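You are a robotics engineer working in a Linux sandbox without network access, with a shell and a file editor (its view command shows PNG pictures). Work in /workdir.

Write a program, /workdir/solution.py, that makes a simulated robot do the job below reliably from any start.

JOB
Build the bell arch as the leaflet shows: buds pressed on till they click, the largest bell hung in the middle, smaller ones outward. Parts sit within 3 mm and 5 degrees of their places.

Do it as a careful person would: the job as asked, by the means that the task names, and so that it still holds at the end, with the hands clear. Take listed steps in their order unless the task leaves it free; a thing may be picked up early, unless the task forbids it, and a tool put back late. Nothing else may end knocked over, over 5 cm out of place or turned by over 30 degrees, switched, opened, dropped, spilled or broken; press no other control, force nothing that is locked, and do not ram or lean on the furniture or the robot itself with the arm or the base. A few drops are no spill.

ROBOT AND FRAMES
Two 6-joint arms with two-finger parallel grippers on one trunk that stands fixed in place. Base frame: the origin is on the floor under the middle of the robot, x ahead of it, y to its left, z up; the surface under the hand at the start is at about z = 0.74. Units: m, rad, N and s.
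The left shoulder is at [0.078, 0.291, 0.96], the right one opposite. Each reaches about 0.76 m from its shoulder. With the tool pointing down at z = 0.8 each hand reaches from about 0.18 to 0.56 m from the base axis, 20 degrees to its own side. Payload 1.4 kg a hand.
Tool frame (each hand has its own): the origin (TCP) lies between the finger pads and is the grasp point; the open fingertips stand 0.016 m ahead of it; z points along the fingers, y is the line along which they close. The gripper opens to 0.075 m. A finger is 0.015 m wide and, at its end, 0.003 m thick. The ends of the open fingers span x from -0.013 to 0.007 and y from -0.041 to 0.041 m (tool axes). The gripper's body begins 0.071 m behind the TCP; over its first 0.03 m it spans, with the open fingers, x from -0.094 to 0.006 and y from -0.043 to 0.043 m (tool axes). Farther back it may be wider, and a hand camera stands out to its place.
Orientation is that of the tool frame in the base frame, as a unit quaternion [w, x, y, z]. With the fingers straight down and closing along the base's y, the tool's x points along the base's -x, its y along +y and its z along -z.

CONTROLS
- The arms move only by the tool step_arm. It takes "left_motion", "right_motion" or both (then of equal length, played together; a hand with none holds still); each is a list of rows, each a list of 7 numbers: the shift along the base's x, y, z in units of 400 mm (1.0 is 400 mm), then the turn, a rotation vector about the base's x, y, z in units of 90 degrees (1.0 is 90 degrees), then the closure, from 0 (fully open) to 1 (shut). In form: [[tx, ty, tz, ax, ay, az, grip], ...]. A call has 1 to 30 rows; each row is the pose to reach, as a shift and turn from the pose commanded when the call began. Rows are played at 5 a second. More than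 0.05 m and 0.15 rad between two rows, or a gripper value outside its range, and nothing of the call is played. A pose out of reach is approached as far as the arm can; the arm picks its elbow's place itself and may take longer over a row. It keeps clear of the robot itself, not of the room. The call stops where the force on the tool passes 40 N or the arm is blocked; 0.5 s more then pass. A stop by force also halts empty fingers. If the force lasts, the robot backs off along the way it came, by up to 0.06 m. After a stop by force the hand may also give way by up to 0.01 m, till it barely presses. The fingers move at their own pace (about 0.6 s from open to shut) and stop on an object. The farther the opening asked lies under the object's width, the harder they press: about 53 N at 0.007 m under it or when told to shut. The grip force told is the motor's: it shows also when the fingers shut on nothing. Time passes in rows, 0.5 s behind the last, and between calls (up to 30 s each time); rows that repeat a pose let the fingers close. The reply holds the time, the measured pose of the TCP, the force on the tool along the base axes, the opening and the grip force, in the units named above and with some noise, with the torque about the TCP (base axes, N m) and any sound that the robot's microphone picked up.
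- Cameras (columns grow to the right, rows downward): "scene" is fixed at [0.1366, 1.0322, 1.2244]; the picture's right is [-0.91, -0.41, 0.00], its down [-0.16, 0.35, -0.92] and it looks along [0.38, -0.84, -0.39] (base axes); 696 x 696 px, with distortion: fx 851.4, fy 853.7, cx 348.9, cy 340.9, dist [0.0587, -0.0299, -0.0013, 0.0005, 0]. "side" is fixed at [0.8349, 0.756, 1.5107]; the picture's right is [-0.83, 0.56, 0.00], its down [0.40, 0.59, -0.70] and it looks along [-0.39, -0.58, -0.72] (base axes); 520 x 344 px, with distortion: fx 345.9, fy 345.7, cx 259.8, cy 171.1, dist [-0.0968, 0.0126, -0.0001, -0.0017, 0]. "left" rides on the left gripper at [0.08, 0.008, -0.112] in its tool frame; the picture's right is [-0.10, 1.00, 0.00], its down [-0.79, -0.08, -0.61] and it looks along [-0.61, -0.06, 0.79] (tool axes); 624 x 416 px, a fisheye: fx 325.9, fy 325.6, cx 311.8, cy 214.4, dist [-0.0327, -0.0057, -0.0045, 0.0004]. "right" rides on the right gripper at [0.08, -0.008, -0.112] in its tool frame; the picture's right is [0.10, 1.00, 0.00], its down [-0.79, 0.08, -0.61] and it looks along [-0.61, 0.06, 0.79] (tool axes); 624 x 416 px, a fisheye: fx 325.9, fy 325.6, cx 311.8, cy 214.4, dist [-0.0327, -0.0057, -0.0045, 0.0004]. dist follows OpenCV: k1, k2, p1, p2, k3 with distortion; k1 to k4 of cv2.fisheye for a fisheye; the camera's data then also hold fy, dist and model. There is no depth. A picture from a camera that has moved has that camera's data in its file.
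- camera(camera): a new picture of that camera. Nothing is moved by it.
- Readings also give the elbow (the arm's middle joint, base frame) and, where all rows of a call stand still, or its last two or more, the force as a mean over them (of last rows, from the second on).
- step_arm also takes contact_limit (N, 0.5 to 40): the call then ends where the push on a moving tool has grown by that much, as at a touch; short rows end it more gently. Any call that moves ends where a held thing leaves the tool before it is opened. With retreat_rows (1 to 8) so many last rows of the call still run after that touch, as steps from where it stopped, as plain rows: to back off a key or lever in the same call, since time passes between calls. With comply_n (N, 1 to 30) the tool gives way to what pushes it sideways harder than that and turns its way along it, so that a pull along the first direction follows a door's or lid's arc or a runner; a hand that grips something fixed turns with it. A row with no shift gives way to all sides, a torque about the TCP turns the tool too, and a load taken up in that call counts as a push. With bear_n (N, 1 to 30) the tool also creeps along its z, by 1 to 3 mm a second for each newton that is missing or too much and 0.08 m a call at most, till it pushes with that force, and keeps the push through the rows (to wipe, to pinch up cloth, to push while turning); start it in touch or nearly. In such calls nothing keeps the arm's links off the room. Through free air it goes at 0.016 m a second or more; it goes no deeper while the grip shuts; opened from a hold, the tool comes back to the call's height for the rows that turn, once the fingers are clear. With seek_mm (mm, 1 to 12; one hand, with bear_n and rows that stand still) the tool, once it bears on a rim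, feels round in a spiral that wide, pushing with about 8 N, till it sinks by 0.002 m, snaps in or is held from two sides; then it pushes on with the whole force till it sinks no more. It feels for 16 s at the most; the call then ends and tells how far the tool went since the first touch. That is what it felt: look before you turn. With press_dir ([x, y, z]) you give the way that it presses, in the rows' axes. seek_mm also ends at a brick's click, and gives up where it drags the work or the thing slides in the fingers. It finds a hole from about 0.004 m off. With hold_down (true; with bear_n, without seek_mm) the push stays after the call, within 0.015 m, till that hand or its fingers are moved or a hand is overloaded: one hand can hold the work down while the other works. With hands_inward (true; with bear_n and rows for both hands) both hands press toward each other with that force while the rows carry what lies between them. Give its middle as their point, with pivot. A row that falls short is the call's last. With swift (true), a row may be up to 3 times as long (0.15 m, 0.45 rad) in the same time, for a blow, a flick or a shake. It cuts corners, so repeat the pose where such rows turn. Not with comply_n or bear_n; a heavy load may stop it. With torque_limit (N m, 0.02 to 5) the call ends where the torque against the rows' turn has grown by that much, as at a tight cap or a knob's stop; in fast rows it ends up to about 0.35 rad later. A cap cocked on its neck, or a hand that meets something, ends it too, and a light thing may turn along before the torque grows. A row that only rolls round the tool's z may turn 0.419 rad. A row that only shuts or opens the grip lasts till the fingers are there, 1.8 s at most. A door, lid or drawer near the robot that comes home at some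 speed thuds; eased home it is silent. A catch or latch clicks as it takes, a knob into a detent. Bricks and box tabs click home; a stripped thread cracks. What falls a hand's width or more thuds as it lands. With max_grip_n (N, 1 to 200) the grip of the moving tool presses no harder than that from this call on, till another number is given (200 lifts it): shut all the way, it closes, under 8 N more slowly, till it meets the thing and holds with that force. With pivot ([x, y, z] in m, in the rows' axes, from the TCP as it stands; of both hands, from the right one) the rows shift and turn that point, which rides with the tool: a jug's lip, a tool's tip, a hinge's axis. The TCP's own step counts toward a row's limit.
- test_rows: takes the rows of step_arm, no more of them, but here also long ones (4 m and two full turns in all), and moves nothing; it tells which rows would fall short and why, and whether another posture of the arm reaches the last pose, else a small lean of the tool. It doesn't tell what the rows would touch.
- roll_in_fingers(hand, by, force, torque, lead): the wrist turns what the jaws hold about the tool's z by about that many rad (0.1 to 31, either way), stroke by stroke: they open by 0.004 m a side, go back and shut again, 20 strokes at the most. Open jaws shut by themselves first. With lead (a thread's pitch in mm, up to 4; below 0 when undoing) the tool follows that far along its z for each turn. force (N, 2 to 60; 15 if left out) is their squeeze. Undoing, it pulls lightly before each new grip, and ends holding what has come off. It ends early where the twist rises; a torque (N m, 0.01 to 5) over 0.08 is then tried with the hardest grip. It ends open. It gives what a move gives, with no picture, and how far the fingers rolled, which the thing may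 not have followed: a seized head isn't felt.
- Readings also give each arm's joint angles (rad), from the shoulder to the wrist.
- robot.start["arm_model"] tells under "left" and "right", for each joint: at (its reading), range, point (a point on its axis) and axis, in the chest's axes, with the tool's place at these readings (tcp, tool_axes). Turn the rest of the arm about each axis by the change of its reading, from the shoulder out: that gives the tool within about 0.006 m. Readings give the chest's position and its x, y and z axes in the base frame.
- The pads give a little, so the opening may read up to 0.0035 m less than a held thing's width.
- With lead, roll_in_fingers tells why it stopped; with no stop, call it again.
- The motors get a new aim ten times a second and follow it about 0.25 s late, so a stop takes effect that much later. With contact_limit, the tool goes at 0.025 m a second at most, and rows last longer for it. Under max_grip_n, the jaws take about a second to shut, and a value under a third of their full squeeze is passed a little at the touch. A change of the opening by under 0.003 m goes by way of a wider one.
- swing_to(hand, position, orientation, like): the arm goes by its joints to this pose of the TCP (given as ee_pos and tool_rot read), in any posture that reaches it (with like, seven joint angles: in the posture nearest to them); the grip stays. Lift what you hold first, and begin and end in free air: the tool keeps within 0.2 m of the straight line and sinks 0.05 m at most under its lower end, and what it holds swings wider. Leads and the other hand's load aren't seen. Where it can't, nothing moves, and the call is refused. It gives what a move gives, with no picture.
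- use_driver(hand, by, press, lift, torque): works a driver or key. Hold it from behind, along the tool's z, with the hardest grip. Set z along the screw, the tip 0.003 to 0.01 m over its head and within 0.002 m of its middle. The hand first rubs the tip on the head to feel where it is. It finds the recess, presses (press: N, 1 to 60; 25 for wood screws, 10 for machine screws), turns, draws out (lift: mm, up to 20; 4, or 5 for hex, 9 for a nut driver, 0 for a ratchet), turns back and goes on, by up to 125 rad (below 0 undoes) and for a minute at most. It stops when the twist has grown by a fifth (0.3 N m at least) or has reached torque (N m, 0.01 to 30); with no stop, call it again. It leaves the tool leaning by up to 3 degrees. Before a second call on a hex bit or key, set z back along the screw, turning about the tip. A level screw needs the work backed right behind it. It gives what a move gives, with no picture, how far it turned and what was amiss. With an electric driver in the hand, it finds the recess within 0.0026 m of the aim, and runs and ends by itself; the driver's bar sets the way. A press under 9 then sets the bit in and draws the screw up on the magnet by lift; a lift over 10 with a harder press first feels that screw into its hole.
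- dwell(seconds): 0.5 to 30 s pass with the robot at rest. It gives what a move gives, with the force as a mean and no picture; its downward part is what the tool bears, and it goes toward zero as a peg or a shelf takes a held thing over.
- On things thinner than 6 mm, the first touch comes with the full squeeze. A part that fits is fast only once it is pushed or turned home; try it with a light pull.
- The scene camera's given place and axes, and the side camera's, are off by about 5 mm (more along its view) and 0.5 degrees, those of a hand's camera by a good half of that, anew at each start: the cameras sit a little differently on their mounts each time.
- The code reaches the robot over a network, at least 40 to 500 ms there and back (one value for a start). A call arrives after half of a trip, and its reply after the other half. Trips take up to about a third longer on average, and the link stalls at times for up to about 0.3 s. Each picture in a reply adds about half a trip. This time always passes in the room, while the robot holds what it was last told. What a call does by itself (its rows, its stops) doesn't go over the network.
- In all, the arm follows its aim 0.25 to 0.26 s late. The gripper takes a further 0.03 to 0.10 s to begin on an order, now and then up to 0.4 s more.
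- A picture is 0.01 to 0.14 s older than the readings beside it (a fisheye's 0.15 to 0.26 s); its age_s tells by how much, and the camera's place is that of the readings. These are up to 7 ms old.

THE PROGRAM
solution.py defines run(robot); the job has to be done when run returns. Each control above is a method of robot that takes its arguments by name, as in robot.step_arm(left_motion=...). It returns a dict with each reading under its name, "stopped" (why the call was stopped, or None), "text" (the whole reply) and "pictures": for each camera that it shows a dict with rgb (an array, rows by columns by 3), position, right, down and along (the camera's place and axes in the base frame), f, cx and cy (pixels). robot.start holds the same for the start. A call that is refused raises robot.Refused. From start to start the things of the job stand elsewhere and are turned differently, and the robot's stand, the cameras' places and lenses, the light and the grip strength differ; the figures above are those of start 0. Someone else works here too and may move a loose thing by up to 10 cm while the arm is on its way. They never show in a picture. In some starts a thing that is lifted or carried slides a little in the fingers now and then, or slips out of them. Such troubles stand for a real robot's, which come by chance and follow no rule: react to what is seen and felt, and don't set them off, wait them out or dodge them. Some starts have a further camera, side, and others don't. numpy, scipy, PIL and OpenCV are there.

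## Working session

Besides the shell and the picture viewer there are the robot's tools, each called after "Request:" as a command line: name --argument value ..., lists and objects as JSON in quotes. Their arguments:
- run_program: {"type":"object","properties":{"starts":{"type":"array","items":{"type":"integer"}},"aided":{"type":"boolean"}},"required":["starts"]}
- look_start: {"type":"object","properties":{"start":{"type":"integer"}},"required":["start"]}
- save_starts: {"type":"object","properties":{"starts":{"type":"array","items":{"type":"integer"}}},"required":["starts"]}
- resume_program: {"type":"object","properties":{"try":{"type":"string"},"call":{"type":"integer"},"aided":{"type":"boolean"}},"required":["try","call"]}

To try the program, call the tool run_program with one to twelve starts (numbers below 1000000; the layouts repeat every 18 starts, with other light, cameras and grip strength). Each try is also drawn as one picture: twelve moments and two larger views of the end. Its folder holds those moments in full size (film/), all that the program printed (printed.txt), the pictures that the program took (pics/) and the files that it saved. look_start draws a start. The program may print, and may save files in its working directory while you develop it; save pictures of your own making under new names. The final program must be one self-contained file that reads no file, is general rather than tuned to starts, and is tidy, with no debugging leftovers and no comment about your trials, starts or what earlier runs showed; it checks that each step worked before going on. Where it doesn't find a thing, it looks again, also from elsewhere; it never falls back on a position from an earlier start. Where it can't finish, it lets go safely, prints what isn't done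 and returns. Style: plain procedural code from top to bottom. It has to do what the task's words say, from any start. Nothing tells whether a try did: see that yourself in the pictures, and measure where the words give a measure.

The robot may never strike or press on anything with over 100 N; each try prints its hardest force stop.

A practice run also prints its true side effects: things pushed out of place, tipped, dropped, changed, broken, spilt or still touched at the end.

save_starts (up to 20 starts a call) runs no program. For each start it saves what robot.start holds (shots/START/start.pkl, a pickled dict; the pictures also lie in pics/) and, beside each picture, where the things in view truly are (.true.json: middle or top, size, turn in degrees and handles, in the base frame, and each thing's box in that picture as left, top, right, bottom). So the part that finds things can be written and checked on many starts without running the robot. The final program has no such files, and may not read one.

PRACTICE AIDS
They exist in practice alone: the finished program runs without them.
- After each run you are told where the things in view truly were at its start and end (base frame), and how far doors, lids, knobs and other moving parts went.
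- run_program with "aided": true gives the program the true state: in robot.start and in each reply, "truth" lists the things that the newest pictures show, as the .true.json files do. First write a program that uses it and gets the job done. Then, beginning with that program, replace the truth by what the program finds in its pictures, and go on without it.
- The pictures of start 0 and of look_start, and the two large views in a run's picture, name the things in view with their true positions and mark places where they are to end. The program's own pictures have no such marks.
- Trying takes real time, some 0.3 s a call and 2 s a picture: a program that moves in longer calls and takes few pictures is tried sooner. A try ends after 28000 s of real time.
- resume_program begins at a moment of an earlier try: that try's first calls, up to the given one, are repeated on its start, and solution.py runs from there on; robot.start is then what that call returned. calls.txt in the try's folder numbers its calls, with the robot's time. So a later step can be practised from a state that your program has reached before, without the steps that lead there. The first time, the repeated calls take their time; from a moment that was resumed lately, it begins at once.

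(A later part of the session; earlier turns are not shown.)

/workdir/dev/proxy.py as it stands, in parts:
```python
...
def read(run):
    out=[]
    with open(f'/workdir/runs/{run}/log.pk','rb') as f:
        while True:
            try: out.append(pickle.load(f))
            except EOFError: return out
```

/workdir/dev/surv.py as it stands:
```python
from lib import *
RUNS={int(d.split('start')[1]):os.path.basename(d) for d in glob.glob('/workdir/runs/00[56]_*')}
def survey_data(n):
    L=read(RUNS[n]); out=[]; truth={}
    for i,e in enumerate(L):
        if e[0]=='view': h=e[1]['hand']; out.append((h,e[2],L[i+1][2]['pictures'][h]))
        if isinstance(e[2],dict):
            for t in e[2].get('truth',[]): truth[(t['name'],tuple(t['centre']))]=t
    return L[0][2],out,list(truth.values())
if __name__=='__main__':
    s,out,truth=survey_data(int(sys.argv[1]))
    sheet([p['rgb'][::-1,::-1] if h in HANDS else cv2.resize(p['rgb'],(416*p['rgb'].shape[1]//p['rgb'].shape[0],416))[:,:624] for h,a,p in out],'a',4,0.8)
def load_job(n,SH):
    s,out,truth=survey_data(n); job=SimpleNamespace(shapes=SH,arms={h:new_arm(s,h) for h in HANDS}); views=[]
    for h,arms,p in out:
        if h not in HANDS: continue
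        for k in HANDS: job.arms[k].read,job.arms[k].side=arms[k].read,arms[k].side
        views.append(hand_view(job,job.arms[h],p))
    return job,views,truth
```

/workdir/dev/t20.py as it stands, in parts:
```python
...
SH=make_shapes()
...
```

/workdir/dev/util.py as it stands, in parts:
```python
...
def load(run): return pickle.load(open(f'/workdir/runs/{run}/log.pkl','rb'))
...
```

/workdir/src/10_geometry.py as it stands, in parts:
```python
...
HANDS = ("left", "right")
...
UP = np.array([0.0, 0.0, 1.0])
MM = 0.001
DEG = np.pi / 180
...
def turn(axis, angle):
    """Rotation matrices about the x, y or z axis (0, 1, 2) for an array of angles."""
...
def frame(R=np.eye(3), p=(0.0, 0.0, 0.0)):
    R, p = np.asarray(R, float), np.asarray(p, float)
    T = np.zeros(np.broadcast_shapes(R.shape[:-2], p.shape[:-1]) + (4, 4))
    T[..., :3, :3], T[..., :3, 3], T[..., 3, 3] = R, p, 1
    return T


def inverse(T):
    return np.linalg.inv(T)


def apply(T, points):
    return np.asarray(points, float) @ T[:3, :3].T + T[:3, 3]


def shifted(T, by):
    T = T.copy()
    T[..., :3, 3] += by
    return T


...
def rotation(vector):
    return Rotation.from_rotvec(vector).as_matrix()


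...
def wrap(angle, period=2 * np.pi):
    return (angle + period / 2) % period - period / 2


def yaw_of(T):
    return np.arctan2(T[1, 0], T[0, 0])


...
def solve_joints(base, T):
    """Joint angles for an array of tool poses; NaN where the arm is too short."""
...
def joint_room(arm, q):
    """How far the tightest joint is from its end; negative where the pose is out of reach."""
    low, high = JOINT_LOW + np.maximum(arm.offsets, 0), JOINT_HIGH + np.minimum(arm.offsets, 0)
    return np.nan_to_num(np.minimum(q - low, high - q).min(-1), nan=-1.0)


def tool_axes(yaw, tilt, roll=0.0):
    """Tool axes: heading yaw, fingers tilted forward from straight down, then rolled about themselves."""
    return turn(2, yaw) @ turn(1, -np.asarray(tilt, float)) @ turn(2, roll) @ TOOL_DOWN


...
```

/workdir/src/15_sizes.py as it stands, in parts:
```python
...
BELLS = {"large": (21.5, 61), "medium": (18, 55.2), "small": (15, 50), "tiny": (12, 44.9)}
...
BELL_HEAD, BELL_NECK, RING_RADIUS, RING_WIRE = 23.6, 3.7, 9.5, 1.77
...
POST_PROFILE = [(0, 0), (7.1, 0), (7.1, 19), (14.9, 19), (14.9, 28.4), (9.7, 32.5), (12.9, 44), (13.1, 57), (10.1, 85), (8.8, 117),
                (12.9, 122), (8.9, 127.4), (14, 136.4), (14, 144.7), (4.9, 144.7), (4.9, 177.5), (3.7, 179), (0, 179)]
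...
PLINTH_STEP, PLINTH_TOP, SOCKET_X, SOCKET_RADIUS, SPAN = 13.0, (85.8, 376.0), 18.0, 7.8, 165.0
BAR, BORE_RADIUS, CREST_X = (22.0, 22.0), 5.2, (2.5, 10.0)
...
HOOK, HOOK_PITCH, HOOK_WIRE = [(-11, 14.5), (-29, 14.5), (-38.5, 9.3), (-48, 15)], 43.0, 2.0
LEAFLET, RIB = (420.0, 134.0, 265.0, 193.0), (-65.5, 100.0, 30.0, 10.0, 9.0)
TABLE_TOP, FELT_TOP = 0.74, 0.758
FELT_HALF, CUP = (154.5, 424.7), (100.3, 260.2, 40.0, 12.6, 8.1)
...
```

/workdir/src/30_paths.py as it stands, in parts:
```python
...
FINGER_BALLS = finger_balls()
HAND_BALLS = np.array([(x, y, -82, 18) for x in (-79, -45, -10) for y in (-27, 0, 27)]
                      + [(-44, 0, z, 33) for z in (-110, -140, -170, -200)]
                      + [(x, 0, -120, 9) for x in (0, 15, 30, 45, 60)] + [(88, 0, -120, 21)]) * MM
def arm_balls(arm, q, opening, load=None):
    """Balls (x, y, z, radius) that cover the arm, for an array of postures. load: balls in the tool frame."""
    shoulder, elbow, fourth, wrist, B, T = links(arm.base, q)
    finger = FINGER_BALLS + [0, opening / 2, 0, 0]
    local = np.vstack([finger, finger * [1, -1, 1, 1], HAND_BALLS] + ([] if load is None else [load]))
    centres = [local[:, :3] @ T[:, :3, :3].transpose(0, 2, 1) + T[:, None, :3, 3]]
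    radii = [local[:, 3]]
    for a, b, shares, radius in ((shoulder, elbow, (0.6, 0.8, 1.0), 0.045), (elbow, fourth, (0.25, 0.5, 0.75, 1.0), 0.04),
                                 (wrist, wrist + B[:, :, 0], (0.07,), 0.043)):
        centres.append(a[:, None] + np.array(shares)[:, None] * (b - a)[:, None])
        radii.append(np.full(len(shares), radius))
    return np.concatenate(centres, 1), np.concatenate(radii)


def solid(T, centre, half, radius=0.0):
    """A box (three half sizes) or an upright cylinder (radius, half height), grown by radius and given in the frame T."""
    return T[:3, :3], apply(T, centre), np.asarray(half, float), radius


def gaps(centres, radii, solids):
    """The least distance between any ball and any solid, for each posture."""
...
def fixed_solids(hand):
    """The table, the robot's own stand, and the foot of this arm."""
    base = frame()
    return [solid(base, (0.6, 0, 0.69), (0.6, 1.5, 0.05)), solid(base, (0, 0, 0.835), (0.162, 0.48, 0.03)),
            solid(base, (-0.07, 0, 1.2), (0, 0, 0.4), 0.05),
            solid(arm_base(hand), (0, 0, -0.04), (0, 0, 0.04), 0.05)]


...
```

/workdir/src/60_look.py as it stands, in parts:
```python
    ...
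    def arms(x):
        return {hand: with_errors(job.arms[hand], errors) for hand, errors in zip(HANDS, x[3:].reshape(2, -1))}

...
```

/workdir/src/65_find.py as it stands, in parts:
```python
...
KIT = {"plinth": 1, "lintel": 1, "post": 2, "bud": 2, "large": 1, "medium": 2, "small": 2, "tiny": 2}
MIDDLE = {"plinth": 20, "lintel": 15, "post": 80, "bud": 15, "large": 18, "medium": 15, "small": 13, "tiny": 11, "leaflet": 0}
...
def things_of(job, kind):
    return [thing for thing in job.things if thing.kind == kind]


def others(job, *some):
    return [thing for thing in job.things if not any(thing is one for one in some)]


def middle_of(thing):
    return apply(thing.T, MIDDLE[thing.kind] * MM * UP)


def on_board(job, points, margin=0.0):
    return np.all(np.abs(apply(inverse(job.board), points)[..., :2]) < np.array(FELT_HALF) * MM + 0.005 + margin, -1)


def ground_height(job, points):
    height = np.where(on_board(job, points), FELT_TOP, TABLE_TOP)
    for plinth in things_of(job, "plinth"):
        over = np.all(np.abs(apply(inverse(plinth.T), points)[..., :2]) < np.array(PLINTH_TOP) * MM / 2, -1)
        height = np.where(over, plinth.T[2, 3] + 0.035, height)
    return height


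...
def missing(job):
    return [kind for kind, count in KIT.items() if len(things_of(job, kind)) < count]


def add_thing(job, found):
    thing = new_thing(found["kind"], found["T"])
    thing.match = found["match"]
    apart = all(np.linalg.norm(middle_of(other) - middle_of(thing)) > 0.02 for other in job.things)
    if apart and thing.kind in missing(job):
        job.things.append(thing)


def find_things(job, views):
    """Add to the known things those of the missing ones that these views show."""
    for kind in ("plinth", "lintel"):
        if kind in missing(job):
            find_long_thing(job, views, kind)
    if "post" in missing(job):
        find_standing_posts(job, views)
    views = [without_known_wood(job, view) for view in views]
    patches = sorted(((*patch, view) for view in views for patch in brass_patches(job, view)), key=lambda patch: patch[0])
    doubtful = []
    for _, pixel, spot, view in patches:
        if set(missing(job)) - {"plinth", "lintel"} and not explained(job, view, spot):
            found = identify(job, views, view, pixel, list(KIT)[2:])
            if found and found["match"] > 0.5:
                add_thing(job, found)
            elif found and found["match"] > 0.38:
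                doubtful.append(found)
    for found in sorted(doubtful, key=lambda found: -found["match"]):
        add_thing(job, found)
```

View /workdir/tmp/a.png

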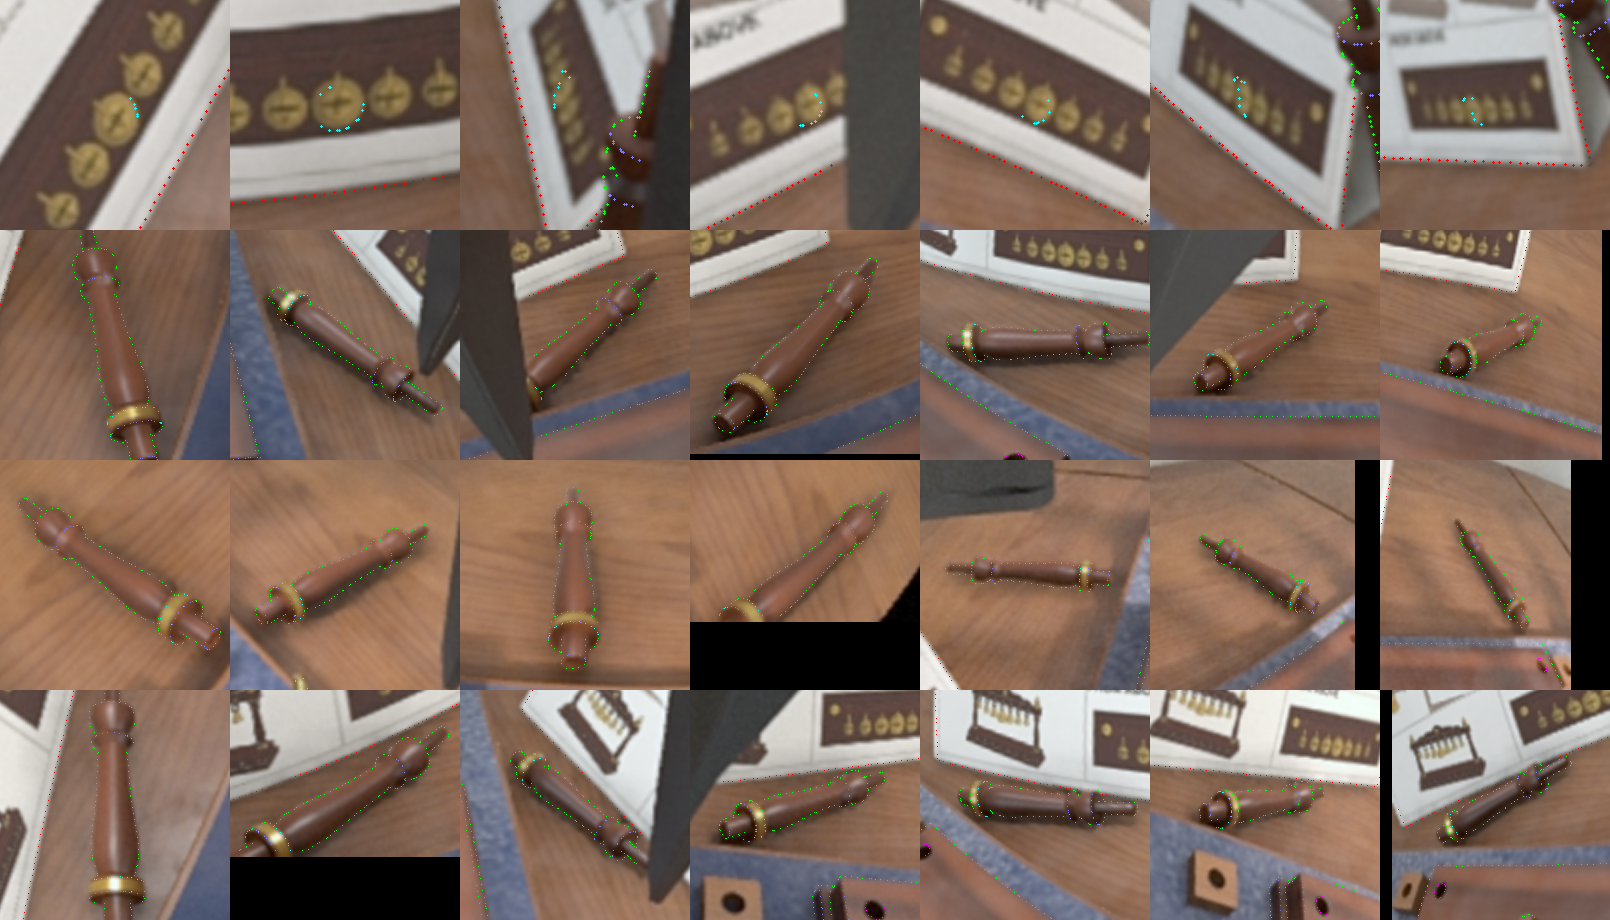

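```bash
cd /workdir; python - <<'E'
p='src/65_find.py'; t=open(p).read()
t=t.replace('''    if apart and thing.kind in missing(job):
''','''    x, y, z = apply(inverse(things_of(job, "leaflet")[0].T), middle_of(thing)) / MM
    printed = abs(y) < LEAFLET[0] / 2 and x > z * LEAFLET[1] / LEAFLET[2] - 6
    if apart and not printed and thing.kind in missing(job):
''').replace('''found["match"] > 0.38:''','''found["match"] > (0.3 if found["kind"] == "post" else 0.38):''')
open(p,'w').write(t)
E
cat > src/70_plan.py <<'E'


# ---------------------------------------------------------------- choosing grips and places

def blocks_of(kind):
    """Boxes and cylinders (middle, half sizes; in mm) that enclose a thing."""
    if kind in BELLS:
        radius, height = BELLS[kind]
        body = height - BELL_HEAD
        return [((0, 0, 0.1 * body), (radius, 0.1 * body)), ((0, 0, 0.35 * body), (0.83 * radius, 0.15 * body)),
                ((0, 0, 0.7 * body), (0.7 * radius, 0.2 * body)), ((0, 0, height - 13), (2, 11.3, 13))]
    return {"post": [((0, 0, 10), (7, 10)), ((0, 0, 82), (14.5, 63)), ((0, 0, 162), (5, 17))],
            "bud": [((0, 0, 14), (11, 14)), ((0, 0, 34), (6, 7))],
            "plinth": [((0, 0, 6.5), (50, 195, 6.5)), ((0, 0, 24), (44, 188, 11))],
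            "lintel": [((0, 0, 11), (11, 185, 11)), ((6, 0, 33), (4, 134, 11)), ((6, 0, 52), (4, 30, 11))]
            + [((-30, k * HOOK_PITCH, 12.5), (20, 2, 5)) for k in range(-3, 4)],
            "leaflet": [((20, 0, 149), (20, LEAFLET[0] / 2, 149))]}[kind]


def solids_of(thing):
    """A thing's blocks, grown by a margin that is wider round what topples easily."""
    T = thing.T @ frame(turn(1, np.arctan2(LEAFLET[1], LEAFLET[2]))) if thing.kind == "leaflet" else thing.T
    shaky = thing.kind == "post" and not thing.placed and T[2, 2] > 0.5
    margin = 0.008 if shaky else 0.004 if thing.kind == "leaflet" else 0.0 if thing.placed else 0.002
    return [solid(T, np.array(middle) * MM, np.array(half) * MM, margin) for middle, half in blocks_of(thing.kind)]


def ground_solids(job):
    blocks = [((0, 0, -9), (FELT_HALF[0] + 5, FELT_HALF[1] + 5, 9))]
    for x, y, length, width, height in (RIB, (*CUP[:3], *CUP[2:4])):
        blocks += [((x, side * y, height / 2), (length / 2, width / 2, height / 2)) for side in (-1, 1)]
    return ([solid(job.board, np.array(middle) * MM, np.array(half) * MM) for middle, half in blocks]
            + [solid(frame(), (0.6, 0, TABLE_TOP - 0.05), (0.6, 1.5, 0.05))])


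def obstacles(job, arm, *ignored):
    return fixed_solids(arm.hand) + [part for thing in others(job, *ignored) for part in solids_of(thing)]


def new_grip(name, point, width, tilt, headings, cost, depth=9.0, force=200.0):
    """A way to hold a thing: tool poses in its frame, all alike by the thing's symmetry."""
    R = tool_axes(np.array(headings) * DEG, tilt * DEG)
    return SimpleNamespace(name=name, tilt=tilt, width=width * MM, gap=(width + 18) * MM, cost=cost, force=force, point=np.array(point) * MM,
                           poses=frame(R, (point - R @ (-1.0, 0, depth)) * MM))


def grips_of(kind):
    round_about = np.arange(0, 360, 15)
    if kind == "post":
        return [new_grip("pin", (0, 0, 160), 9.8, tilt, round_about, abs(tilt - 15) / 80)
                for tilt in (-90, -75, -60, -45, -20, 0, 10, 20, 30, 40, 50, 65, 72, 80, 90)]
    if kind == "bud":
        return [new_grip("base", (0, 0, 13.5 if abs(tilt) < 55 else 9), 22, tilt, round_about, abs(tilt - 30) / 100, 9.5)
                for tilt in (-90, -75, -60, -45, 0, 10, 20, 30, 40, 50, 66, 73, 80, 90)]
    if kind == "lintel":
        return ([new_grip("crest", (6.25, 0, 45), 7.5, tilt, [heading], 0.1 + abs(tilt) / 200, 5) for heading in (90, -90) for tilt in (-15, 0, 15, 30)]
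                + [new_grip("hooks", (-35, side * HOOK_PITCH / 2, 12), HOOK_PITCH + 4, tilt, [heading], abs(tilt - best) / 100)
                   for side in (-1, 1) for heading, best, tilts in ((0, 35, (20, 28, 35, 42, 50, 65, 90)), (180, 10, (0, 8, 16, 24))) for tilt in tilts])
    radius, height = BELLS[kind]
    ring, body = height - RING_RADIUS - RING_WIRE, height - BELL_HEAD
    return ([new_grip("ring", (0, 0, ring), 2 * (RING_RADIUS + RING_WIRE), tilt, (0, 180), abs(tilt - 35) / 150, 7, 20.0) for tilt in (0, 10, 20, 30, 40)]
            + [new_grip("skirt", (0, 0, 0.6 * body), 1.6 * radius, tilt, (heading, heading + 180), 0.4 + abs(wrap(heading, 180)) / 150, 11.5, 20.0)
               for tilt in (-100, -80, -62, 20, 45, 65, 80, 92, 105) for heading in range(0, 180, 15)])


def rate(job, arm, ways, openings, solids):
    """A mark for each row of tool poses: higher with more room for the joints and the hand, -inf where it will not do."""
    q = solve_joints(arm.base, ways)
    joints = joint_room(arm, q).min(1)
    marks = np.full(len(ways), -np.inf)
    valid = np.flatnonzero(joints > 0.035)
    for stage in range(ways.shape[1]):
        centres, radii = arm_balls(arm, q[valid, stage], openings[valid])
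        room, above = gaps(centres, radii, solids), gaps(centres, radii, ground_solids(job))
        mark = np.minimum(room / 0.012, 1) + 0.5 * np.minimum(joints[valid] / 0.25, 1) - 0.1 * np.abs(q[valid, stage, 4:]).sum(1)
        marks[valid] = np.where((room > 0.001) & (above > 0.001), mark if stage == 0 else np.minimum(mark, marks[valid]), -np.inf)
        valid = valid[np.isfinite(marks[valid])]
    for hand, T in job.refused:
        if hand == arm.hand:
            marks -= 0.6 * (np.abs(ways[:, 0] - T)[:, :3].max(1) @ (1, 1, 1, 10) < 0.7)
    return marks


def backed(T, by=0.045):
    return T @ frame(p=(0, 0, -by))


def new_spot(T, approach, pitches=(0,), pivot=(0.0, 0.0, 0.0), **more):
    """Where a thing lies or is to go, the shifts that it comes by, and how far it may be pitched about pivot when let go."""
    return SimpleNamespace(**dict(dict(T=T, approach=np.array(approach), pitches=pitches, pivot=pivot, goal=False, cost=0.0), **more))


def pitched(job, kind, spot, tools, pitch):
    """Tool poses turned about their own y through the spot's pivot; a thing set down like that keeps its height."""
    pivot = apply(spot.T, spot.pivot)
    R = rotation(tools[:, :3, 1] * pitch * DEG)
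    lift = 0.0 if spot.goal or not pitch else BELLS[kind][0] * MM * abs(np.sin(pitch * DEG))
    return frame(R @ tools[:, :3, :3], pivot + lift * UP + (R @ (tools[:, :3, 3] - pivot)[..., None])[..., 0])


def choices(job, arm, thing, spot, numbers):
    """For those of the numbered grips that will do at this spot: (mark, tool pose, pitch)."""
    grips = job.grips[thing.kind]
    numbers = [k for k in numbers if not (spot.goal and grips[k].name == "crest")]
    if not numbers:
        return {}
    owner = np.concatenate([[k] * len(grips[k].poses) for k in numbers])
    plain = spot.T @ np.concatenate([grips[k].poses for k in numbers])
    solids = obstacles(job, arm, thing)
    if thing.kind == "lintel":
        solids += solids_of(SimpleNamespace(kind="lintel", T=spot.T, placed=True))[:3 * (grips[numbers[0]].name == "hooks")]
    best = {}
    for pitch in spot.pitches:
        tools = pitched(job, thing.kind, spot, plain, pitch)
        ways = np.stack([tools, backed(tools)] + [shifted(tools, by) for by in spot.approach], 1)
        marks = rate(job, arm, ways, np.array([grips[k].gap for k in owner]), solids)
        for k, mark, tool in zip(owner, marks - abs(pitch) / 60 - spot.cost, tools):
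            if mark - grips[k].cost > best.get(k, (-np.inf,))[0]:
                best[k] = (mark - grips[k].cost, tool, pitch)
    return best


def all_choices(job, thing, spot, wanted=None):
    """The same for both hands, under the key (hand, grip's number)."""
    grips, found = job.grips[thing.kind], {}
    for hand in HANDS:
        for name in sorted({grip.name for grip in grips}):
            numbers = [k for k, grip in enumerate(grips) if grip.name == name and (wanted is None or (hand, k) in wanted)]
            found.update({(hand, k): choice for k, choice in choices(job, job.arms[hand], thing, spot, numbers).items()})
    return found


def where_it_lies(thing):
    return new_spot(thing.T, [0.035 * UP])


def goals_of(job, kind):
    """The free places of this kind of part in the arch."""
    plinth = things_of(job, "plinth")[0].T
    foot = 35 - POST_PROFILE[2][1]
    shoulder = foot + POST_PROFILE[-4][1]
    if kind in BELLS:
        lintel, ring = things_of(job, "lintel")[0].T, (BELLS[kind][1] - RING_RADIUS - RING_WIRE) * MM * UP
        number = list(BELLS).index(kind)
        spots = [new_spot(lintel @ frame(p=np.array([HOOK[2][0], k * HOOK_PITCH, 5.5]) * MM - ring),
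                          np.array([(-9.5, 0, 8), (-24, 0, 12)]) * MM @ lintel[:3, :3].T, (0, -12, 12, -24, 24, -34, 34), ring, slot=k)
                 for k in sorted({-number, number})]
    elif kind == "lintel":
        spots = [new_spot(plinth @ frame(p=np.array([SOCKET_X, 0, shoulder]) * MM), [0.042 * UP], slot=0)]
    else:
        height, rise = (foot, 0.026) if kind == "post" else (shoulder + BAR[1], 0.02)
        spots = [new_spot(plinth @ frame(p=np.array([SOCKET_X, side * SPAN, height]) * MM), [rise * UP], slot=side) for side in (-1, 1)]
    taken = [thing.slot for thing in things_of(job, kind) if thing.placed]
    return [SimpleNamespace(**dict(vars(spot), goal=True)) for spot in spots if spot.slot not in taken]


def resting_spots(job, thing, near):
    """Free places on the felt or the plinth to put a thing down for a new grip, those close to near first."""
    kind, skin = thing.kind, job.shapes[thing.kind]["skin"]
    plinth = things_of(job, "plinth")[0].T
    places = [apply(job.board, (x, y, 0)) for x in np.arange(-0.12, 0.13, 0.04) for y in np.arange(-0.39, 0.4, 0.06)]
    places += [apply(plinth, (-0.018, y, 0.035)) for y in (-0.1, -0.05, 0, 0.05, 0.1)]
    if kind == "lintel":
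        turns = [turn(2, yaw_of(plinth) + yaw * DEG) for yaw in (0, 180, 20, -20)]
    else:
        standing = {"post": [], "bud": [0]}.get(kind, range(0, 180, 30))
        lying = turn(1, (105 if kind in BELLS else 90) * DEG)
        turns = [turn(2, yaw * DEG) for yaw in standing] + [turn(2, yaw * DEG) @ lying for yaw in range(0, 360, 40)]
    around = [part for other in others(job, thing) for part in solids_of(other)] + ground_solids(job)[1:-1] + fixed_solids("left")
    for place in sorted(places, key=lambda place: np.linalg.norm((place - near)[:2])):
        for R in turns:
            offset = R @ (MIDDLE[kind] * MM * UP) * [1, 1, 0] + (skin @ R[2]).min() * UP
            T = frame(R, place - offset)
            points = apply(T, skin)
            low = points[points[:, 2] < place[2] + 0.002]
            level = np.all(np.abs(ground_height(job, low) - place[2]) < 0.005) and np.all(on_board(job, low, -0.012))
            raised = points + np.maximum(place[2] + 0.008 - points[:, 2:], 0) * UP
            if level and gaps(raised[None], 0.0, around)[0] > 0.0055:
                tipped = (0, -15, -25, -33) if kind in BELLS and R[2, 2] > 0.9 else (0,)
                yield new_spot(shifted(T, 0.001 * UP), [0.025 * UP], tipped, cost=0.0 if R[2, 2] > 0.9 else 0.2)


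def new_move(thing, key, take, spot, leave, mark):
    return SimpleNamespace(thing=thing, hand=key[0], number=key[1], take=take[1], spot=spot, leave=leave[1], pitch=leave[2], mark=mark)


def best_move(moves):
    return max(moves, key=lambda move: move.mark, default=None)


def plan_move(job, kind):
    """The next pick and place on the way of a part of this kind into the arch, or None."""
    loose = [thing for thing in things_of(job, kind) if not thing.placed]
    goals = goals_of(job, kind)
    takes = [all_choices(job, thing, where_it_lies(thing)) for thing in loose]
    leaves = [[all_choices(job, thing, spot) for spot in goals] for thing in loose]
    moves = [new_move(thing, key, take[key], spot, leave[key], min(take[key][0], leave[key][0]) + 0.3 * (take[key][0] + leave[key][0])
                      - np.linalg.norm((thing.T - spot.T)[:3, 3]))
             for thing, take, row in zip(loose, takes, leaves) for spot, leave in zip(goals, row) for key in take if key in leave]
    if moves:
        return best_move(moves)
    for thing, take, row in zip(loose, takes, leaves):
        onward = {key: max(leave[key][0] for leave in row if key in leave) for leave in row for key in leave}
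        for _ in range(2 if take and onward else 0):
            move, onward = plan_detour(job, thing, take, onward, goals[0].T[:3, 3])
            if move:
                return move
    return None


def plan_detour(job, thing, take, onward, near):
    """A move to a resting place where one of the onward grips can be taken; else the grips that would lead to such a place."""
    moves, useful = [], []
    for spot in resting_spots(job, thing, (near + thing.T[:3, 3]) / 2):
        retake = all_choices(job, thing, new_spot(spot.T, [0.035 * UP]), onward)
        if retake:
            mark = max(min(choice[0], onward[key]) for key, choice in retake.items())
            useful.append((mark, spot))
            moves += [new_move(thing, key, take[key], spot, leave, min(mark, leave[0], take[key][0]) + 0.3 * (mark + leave[0] + take[key][0]))
                      for key, leave in all_choices(job, thing, spot, take).items()]
        if moves and best_move(moves).mark > 2.0 - 0.03 * len(useful):
            break
    before = {}
    for mark, spot in [] if moves else sorted(useful, key=lambda pair: -pair[0])[:12]:
        for key, leave in all_choices(job, thing, spot).items():
            before[key] = max(before.get(key, -np.inf), min(mark, leave[0]))
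    return best_move(moves), before
E
python - <<'E'
p='/workdir/src/30_paths.py'; t=open(p).read()
a=t.index('    finger = FINGER_BALLS + [0, opening'); b=t.index('    for a, b, shares')
t=t[:a]+'''    local = np.vstack([FINGER_BALLS, FINGER_BALLS * [1, -1, 1, 1], HAND_BALLS] + ([] if load is None else [load]))
    spread = np.sign(local[:, 1]) * (np.arange(len(local)) < 2 * len(FINGER_BALLS)) * np.reshape(opening, (-1, 1)) / 2
    centres = [local[:, :3] @ T[:, :3, :3].transpose(0, 2, 1) + T[:, None, :3, 3] + spread[..., None] * T[:, None, :3, 1]]
    radii = [local[:, 3]]
'''+t[b:]
t=t.replace('''    """The table, the robot's own stand, and the foot of this arm."""''','''    """The robot's own stand and mast, and the foot of this arm."""''').replace("[solid(base, (0.6, 0, 0.69), (0.6, 1.5, 0.05)), solid(base, (0, 0, 0.835)","[solid(base, (0, 0, 0.835)")
open(p,'w').write(t)
E
cat > dev/t24.py <<'E'
from t20 import *
GR={k:grips_of(k) for k in list(KIT)[1:]}
def simulate(n,job=None):
    if job is None:
        job=SimpleNamespace(shapes=SH); job.arms,job.board,job.things=pickle.load(open(f'../tmp/world{n}.pkl','rb'))
    job.grips=GR; job.refused=[]; out=[]; t0=time.time()
    for kind in ('post','lintel','bud','large','medium','small','tiny'):
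        for it in range(8):
            if all(t.placed for t in things_of(job,kind)): break
            m=plan_move(job,kind)
            if m is None:
                t=[t for t in things_of(job,kind) if not t.placed][0]; g=goals_of(job,kind)[0]
                out.append(f'{kind}:FAIL(take{len(all_choices(job,t,where_it_lies(t)))},leave{len(all_choices(job,t,g))})'); t.T,t.placed,t.slot=g.T,True,g.slot; continue
            g=GR[kind][m.number]; out.append(f"{kind[:2]}{'' if m.spot.goal else '~'}{m.hand[0].upper()}{g.name[0]}{g.tilt}"+(f'p{m.pitch}' if m.pitch else '')+(f'({m.mark:.1f})' if m.mark<.9 else ''))
            m.thing.T=m.spot.T
            if m.spot.goal: m.thing.placed,m.thing.slot=True,m.spot.slot
    print(n,f'{time.time()-t0:.0f}s',*out,flush=True)
if __name__=='__main__':
    for n in [int(a) for a in sys.argv[1:]] or sorted(RUNS): simulate(n)
E
cd dev; python t20.py 17 >/dev/null; (python t24.py 0 1 2 3 4 5 6 > ../tmp/o1.txt 2>&1 &) ; python t24.py 8 11 12 13 14 16 17; sleep 5; cat ../tmp/o1.txt
```

```text
8 8s poLp20 post:FAIL(take0,leave14) li~Lc0 liLh35 buLb30 buLb30 laLr30 meLr30 meRr40p-24(0.4) smLr30 smLr20(0.8) tiLr30 tiLr30(0.8)
11 10s poLp20 post:FAIL(take0,leave21) li~Rc0 liRh28 buRb30 buLb30 laLr20p-12 meLr40 meRr30 smLr30 smRr10p-12(0.5) tiRr30 tiRr10p-34(-0.4)
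12 9s poLp20 poRp50 liLh35 buLb40 buLb30 laLr30 meLr30 medium:FAIL(take0,leave21) smLr20 smLr30 tiLr30 ti~Rr30 tiLr30
13 9s poRp40 post:FAIL(take0,leave17) li~Rc0 liRh35 buRb30 buLb30 large:FAIL(take0,leave35) meLr30(0.9) meRr30(0.9) smLr30 smRr30(0.9) tiRr30 tiRr40p-24(0.2)
14 6s poLp20 poRp40 lintel:FAIL(take19,leave0) buRb50 buLb40 large:FAIL(take27,leave0) medium:FAIL(take28,leave0) medium:FAIL(take21,leave0) smLr30 small:FAIL(take29,leave0) tiny:FAIL(take29,leave0) tiny:FAIL(take53,leave0)
16 8s poLp20 post:FAIL(take0,leave14) li~Lc0 liLh35 buRb30 bud:FAIL(take0,leave11) laLr30 meLr30 meLr30(0.8) smLr30 smLr30 tiLr30 tiLr10p-24(0.2)
17 14s poLp20 poLp20 lintel:FAIL(take8,leave15) buLb30 buLb30 la~Ls105(0.6) laLs92p34(0.2) meLr30 me~Rs105(-0.0) meRs80p24(-0.5) smLr10p-12(0.7) smLr10p-12(0.6) tiRr30 tiLr0p-34(-0.3)
0 8s poRp30 poLp30 li~Lc0 liLh35 buLb30 buLb30 laLr30 meLr30 medium:FAIL(take0,leave24) smRr40 small:FAIL(take0,leave19) tiLr40 tiLr20p-12(0.4)
1 10s poRp20 poLp20 li~Lc-15 liLh35 buRb30 buLb30 large:FAIL(take0,leave33) meRr30(0.9) meLr10p-12(0.5) smLr30 small:FAIL(take0,leave39) tiRr30 tiRr40p-24(0.2)
2 11s poRp30 poLp30 li~Lc0 liLh16 buLb30 bud:FAIL(take0,leave13) large:FAIL(take0,leave5) meLr20(0.9) me~Rr30 meLr20(0.8) smLr30 smLr30(0.9) tiLr20 ti~Rr30 tiLr20(0.8)
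3 12s poRp20 poLp90(-0.1) lintel:FAIL(take7,leave24) buRb30 buLb30 laLr40 meRr30(0.9) meLr0p-24(0.1) smLr30 smLr30 tiRs92p34(0.2) ti~Rr0 tiLr30
4 9s poLp20 poRp30 lintel:FAIL(take14,leave13) buLb30 buLb40 laLr30 meLr30 meLr30 smLr40 smLr30 tiRr40 tiLr10p-24(0.2)
5 14s poLp20 poRp30 li~Lc0 liLh35 buRb40 buLb40 laLr30 meLr30 me~Rs45 meRr40 sm~Ls45 smLr30 small:FAIL(take0,leave36) tiRr30 tiRs45p-34(-1.0)
```

```bash
cd /workdir
cd dev; cat > t25.py <<'E'
from t24 import *
for n in sorted(RUNS):
    job=SimpleNamespace(shapes=SH,grips=GR,refused=[]); job.arms,job.board,job.things=pickle.load(open(f'../tmp/world{n}.pkl','rb'))
    for t in job.things:
        if t.kind in('leaflet','plinth','lintel') or t.T[2,2]>.95: continue
        a=t.T[:3,2]; out=[]
        for h in HANDS:
            arm=job.arms[h]; tl=np.concatenate([[g.tilt]*len(g.poses) for g in GR[t.kind]]); op=np.concatenate([[g.gap]*len(g.poses) for g in GR[t.kind]])
            P=t.T@np.concatenate([g.poses for g in GR[t.kind]]); q=solve_joints(arm.base,P); ok=joint_room(arm,q)>.035
            if not ok.any(): continue
            c,r=arm_balls(arm,q[ok],op[ok]); room,above=gaps(c,r,obstacles(job,arm,t)),gaps(c,r,ground_solids(job))
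            k=np.argmax(np.minimum(room,above))
            out.append(f"{h[0]} ik{ok.sum()} gr{(above>.001).sum()} both{((above>.001)&(room>.001)).sum()} best t{tl[ok][k]} room{room[k]*1000:.0f} ab{above[k]*1000:.1f}")
        low=apply(t.T,SH[t.kind]['spots'])[:,2].min()
        print(n,t.kind,np.round(middle_of(t),3).tolist(),'head',round(np.arctan2(a[1],a[0])/DEG),'tilt',round(np.arccos(a[2])/DEG),'low',round(low,3),'|',*out)
E
python t25.py
```

```text
0 medium [0.618, -0.153, 0.75] head -10 tilt 106 low 0.736 | r ik4 gr0 both0 best t105 room59 ab-18.0
0 small [0.622, 0.503, 0.75] head -7 tilt 104 low 0.739 | l ik4 gr0 both0 best t105 room-25 ab-14.7
1 large [0.569, 0.355, 0.753] head -21 tilt 106 low 0.737 | l ik9 gr0 both0 best t105 room-4 ab-9.4
1 small [0.583, -0.062, 0.75] head -6 tilt 105 low 0.739 | l ik3 gr0 both0 best t-100 room-42 ab-19.5 r ik7 gr0 both0 best t105 room-29 ab-11.3
2 bud [0.562, -0.091, 0.75] head -12 tilt 99 low 0.739 | l ik1 gr0 both0 best t-90 room-43 ab-45.3 r ik5 gr0 both0 best t90 room-20 ab-13.3
2 large [0.455, 0.692, 0.753] head 82 tilt 105 low 0.737 | l ik10 gr0 both0 best t105 room52 ab-8.7
3 tiny [0.28, -0.415, 0.748] head -143 tilt 102 low 0.739 | l ik1 gr0 both0 best t-100 room-14 ab-19.7 r ik57 gr4 both2 best t92 room12 ab1.6
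3 large [0.37, 0.508, 0.767] head 90 tilt 35 low 0.74 | l ik66 gr44 both41 best t0 room84 ab32.6
3 post [0.529, 0.243, 0.753] head -64 tilt 91 low 0.738 | l ik17 gr1 both1 best t90 room10 ab1.1 r ik36 gr0 both0 best t90 room12 ab-5.5
6 bud [0.382, 0.554, 0.751] head 80 tilt 94 low 0.74 | l ik21 gr2 both0 best t73 room30 ab-0.8
6 large [0.494, 0.574, 0.754] head 78 tilt 106 low 0.738 | l ik15 gr0 both0 best t105 room46 ab-0.6
7 medium [0.513, -0.264, 0.75] head -90 tilt 104 low 0.736 | r ik44 gr8 both8 best t105 room80 ab1.5
8 post [0.537, 0.2, 0.754] head -56 tilt 90 low 0.739 | l ik9 gr0 both0 best t90 room37 ab-1.6 r ik31 gr0 both0 best t90 room33 ab-4.5
11 post [0.64, -0.188, 0.753] head 4 tilt 91 low 0.738 |
12 medium [0.684, -0.018, 0.75] head 11 tilt 106 low 0.737 | l ik3 gr0 both0 best t-100 room-34 ab-20.5
13 large [0.627, 0.314, 0.759] head 3 tilt 89 low 0.737 |
13 post [0.659, 0.218, 0.8] head -1 tilt 47 low 0.74 | l ik2 gr2 both0 best t90 room-6 ab108.7
16 bud [0.502, 0.433, 0.75] head -6 tilt 89 low 0.739 | l ik12 gr2 both0 best t90 room-31 ab-2.3
16 post [0.374, 0.774, 0.754] head 81 tilt 90 low 0.74 | l ik1 gr0 both0 best t-90 room20 ab-31.1
17 medium [0.52, -0.177, 0.751] head -10 tilt 107 low 0.738 | l ik3 gr0 both0 best t-100 room14 ab-19.1 r ik11 gr1 both1 best t105 room79 ab4.6
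17 large [0.38, 0.683, 0.753] head 101 tilt 105 low 0.737 | l ik19 gr1 both1 best t105 room12 ab6.6
```

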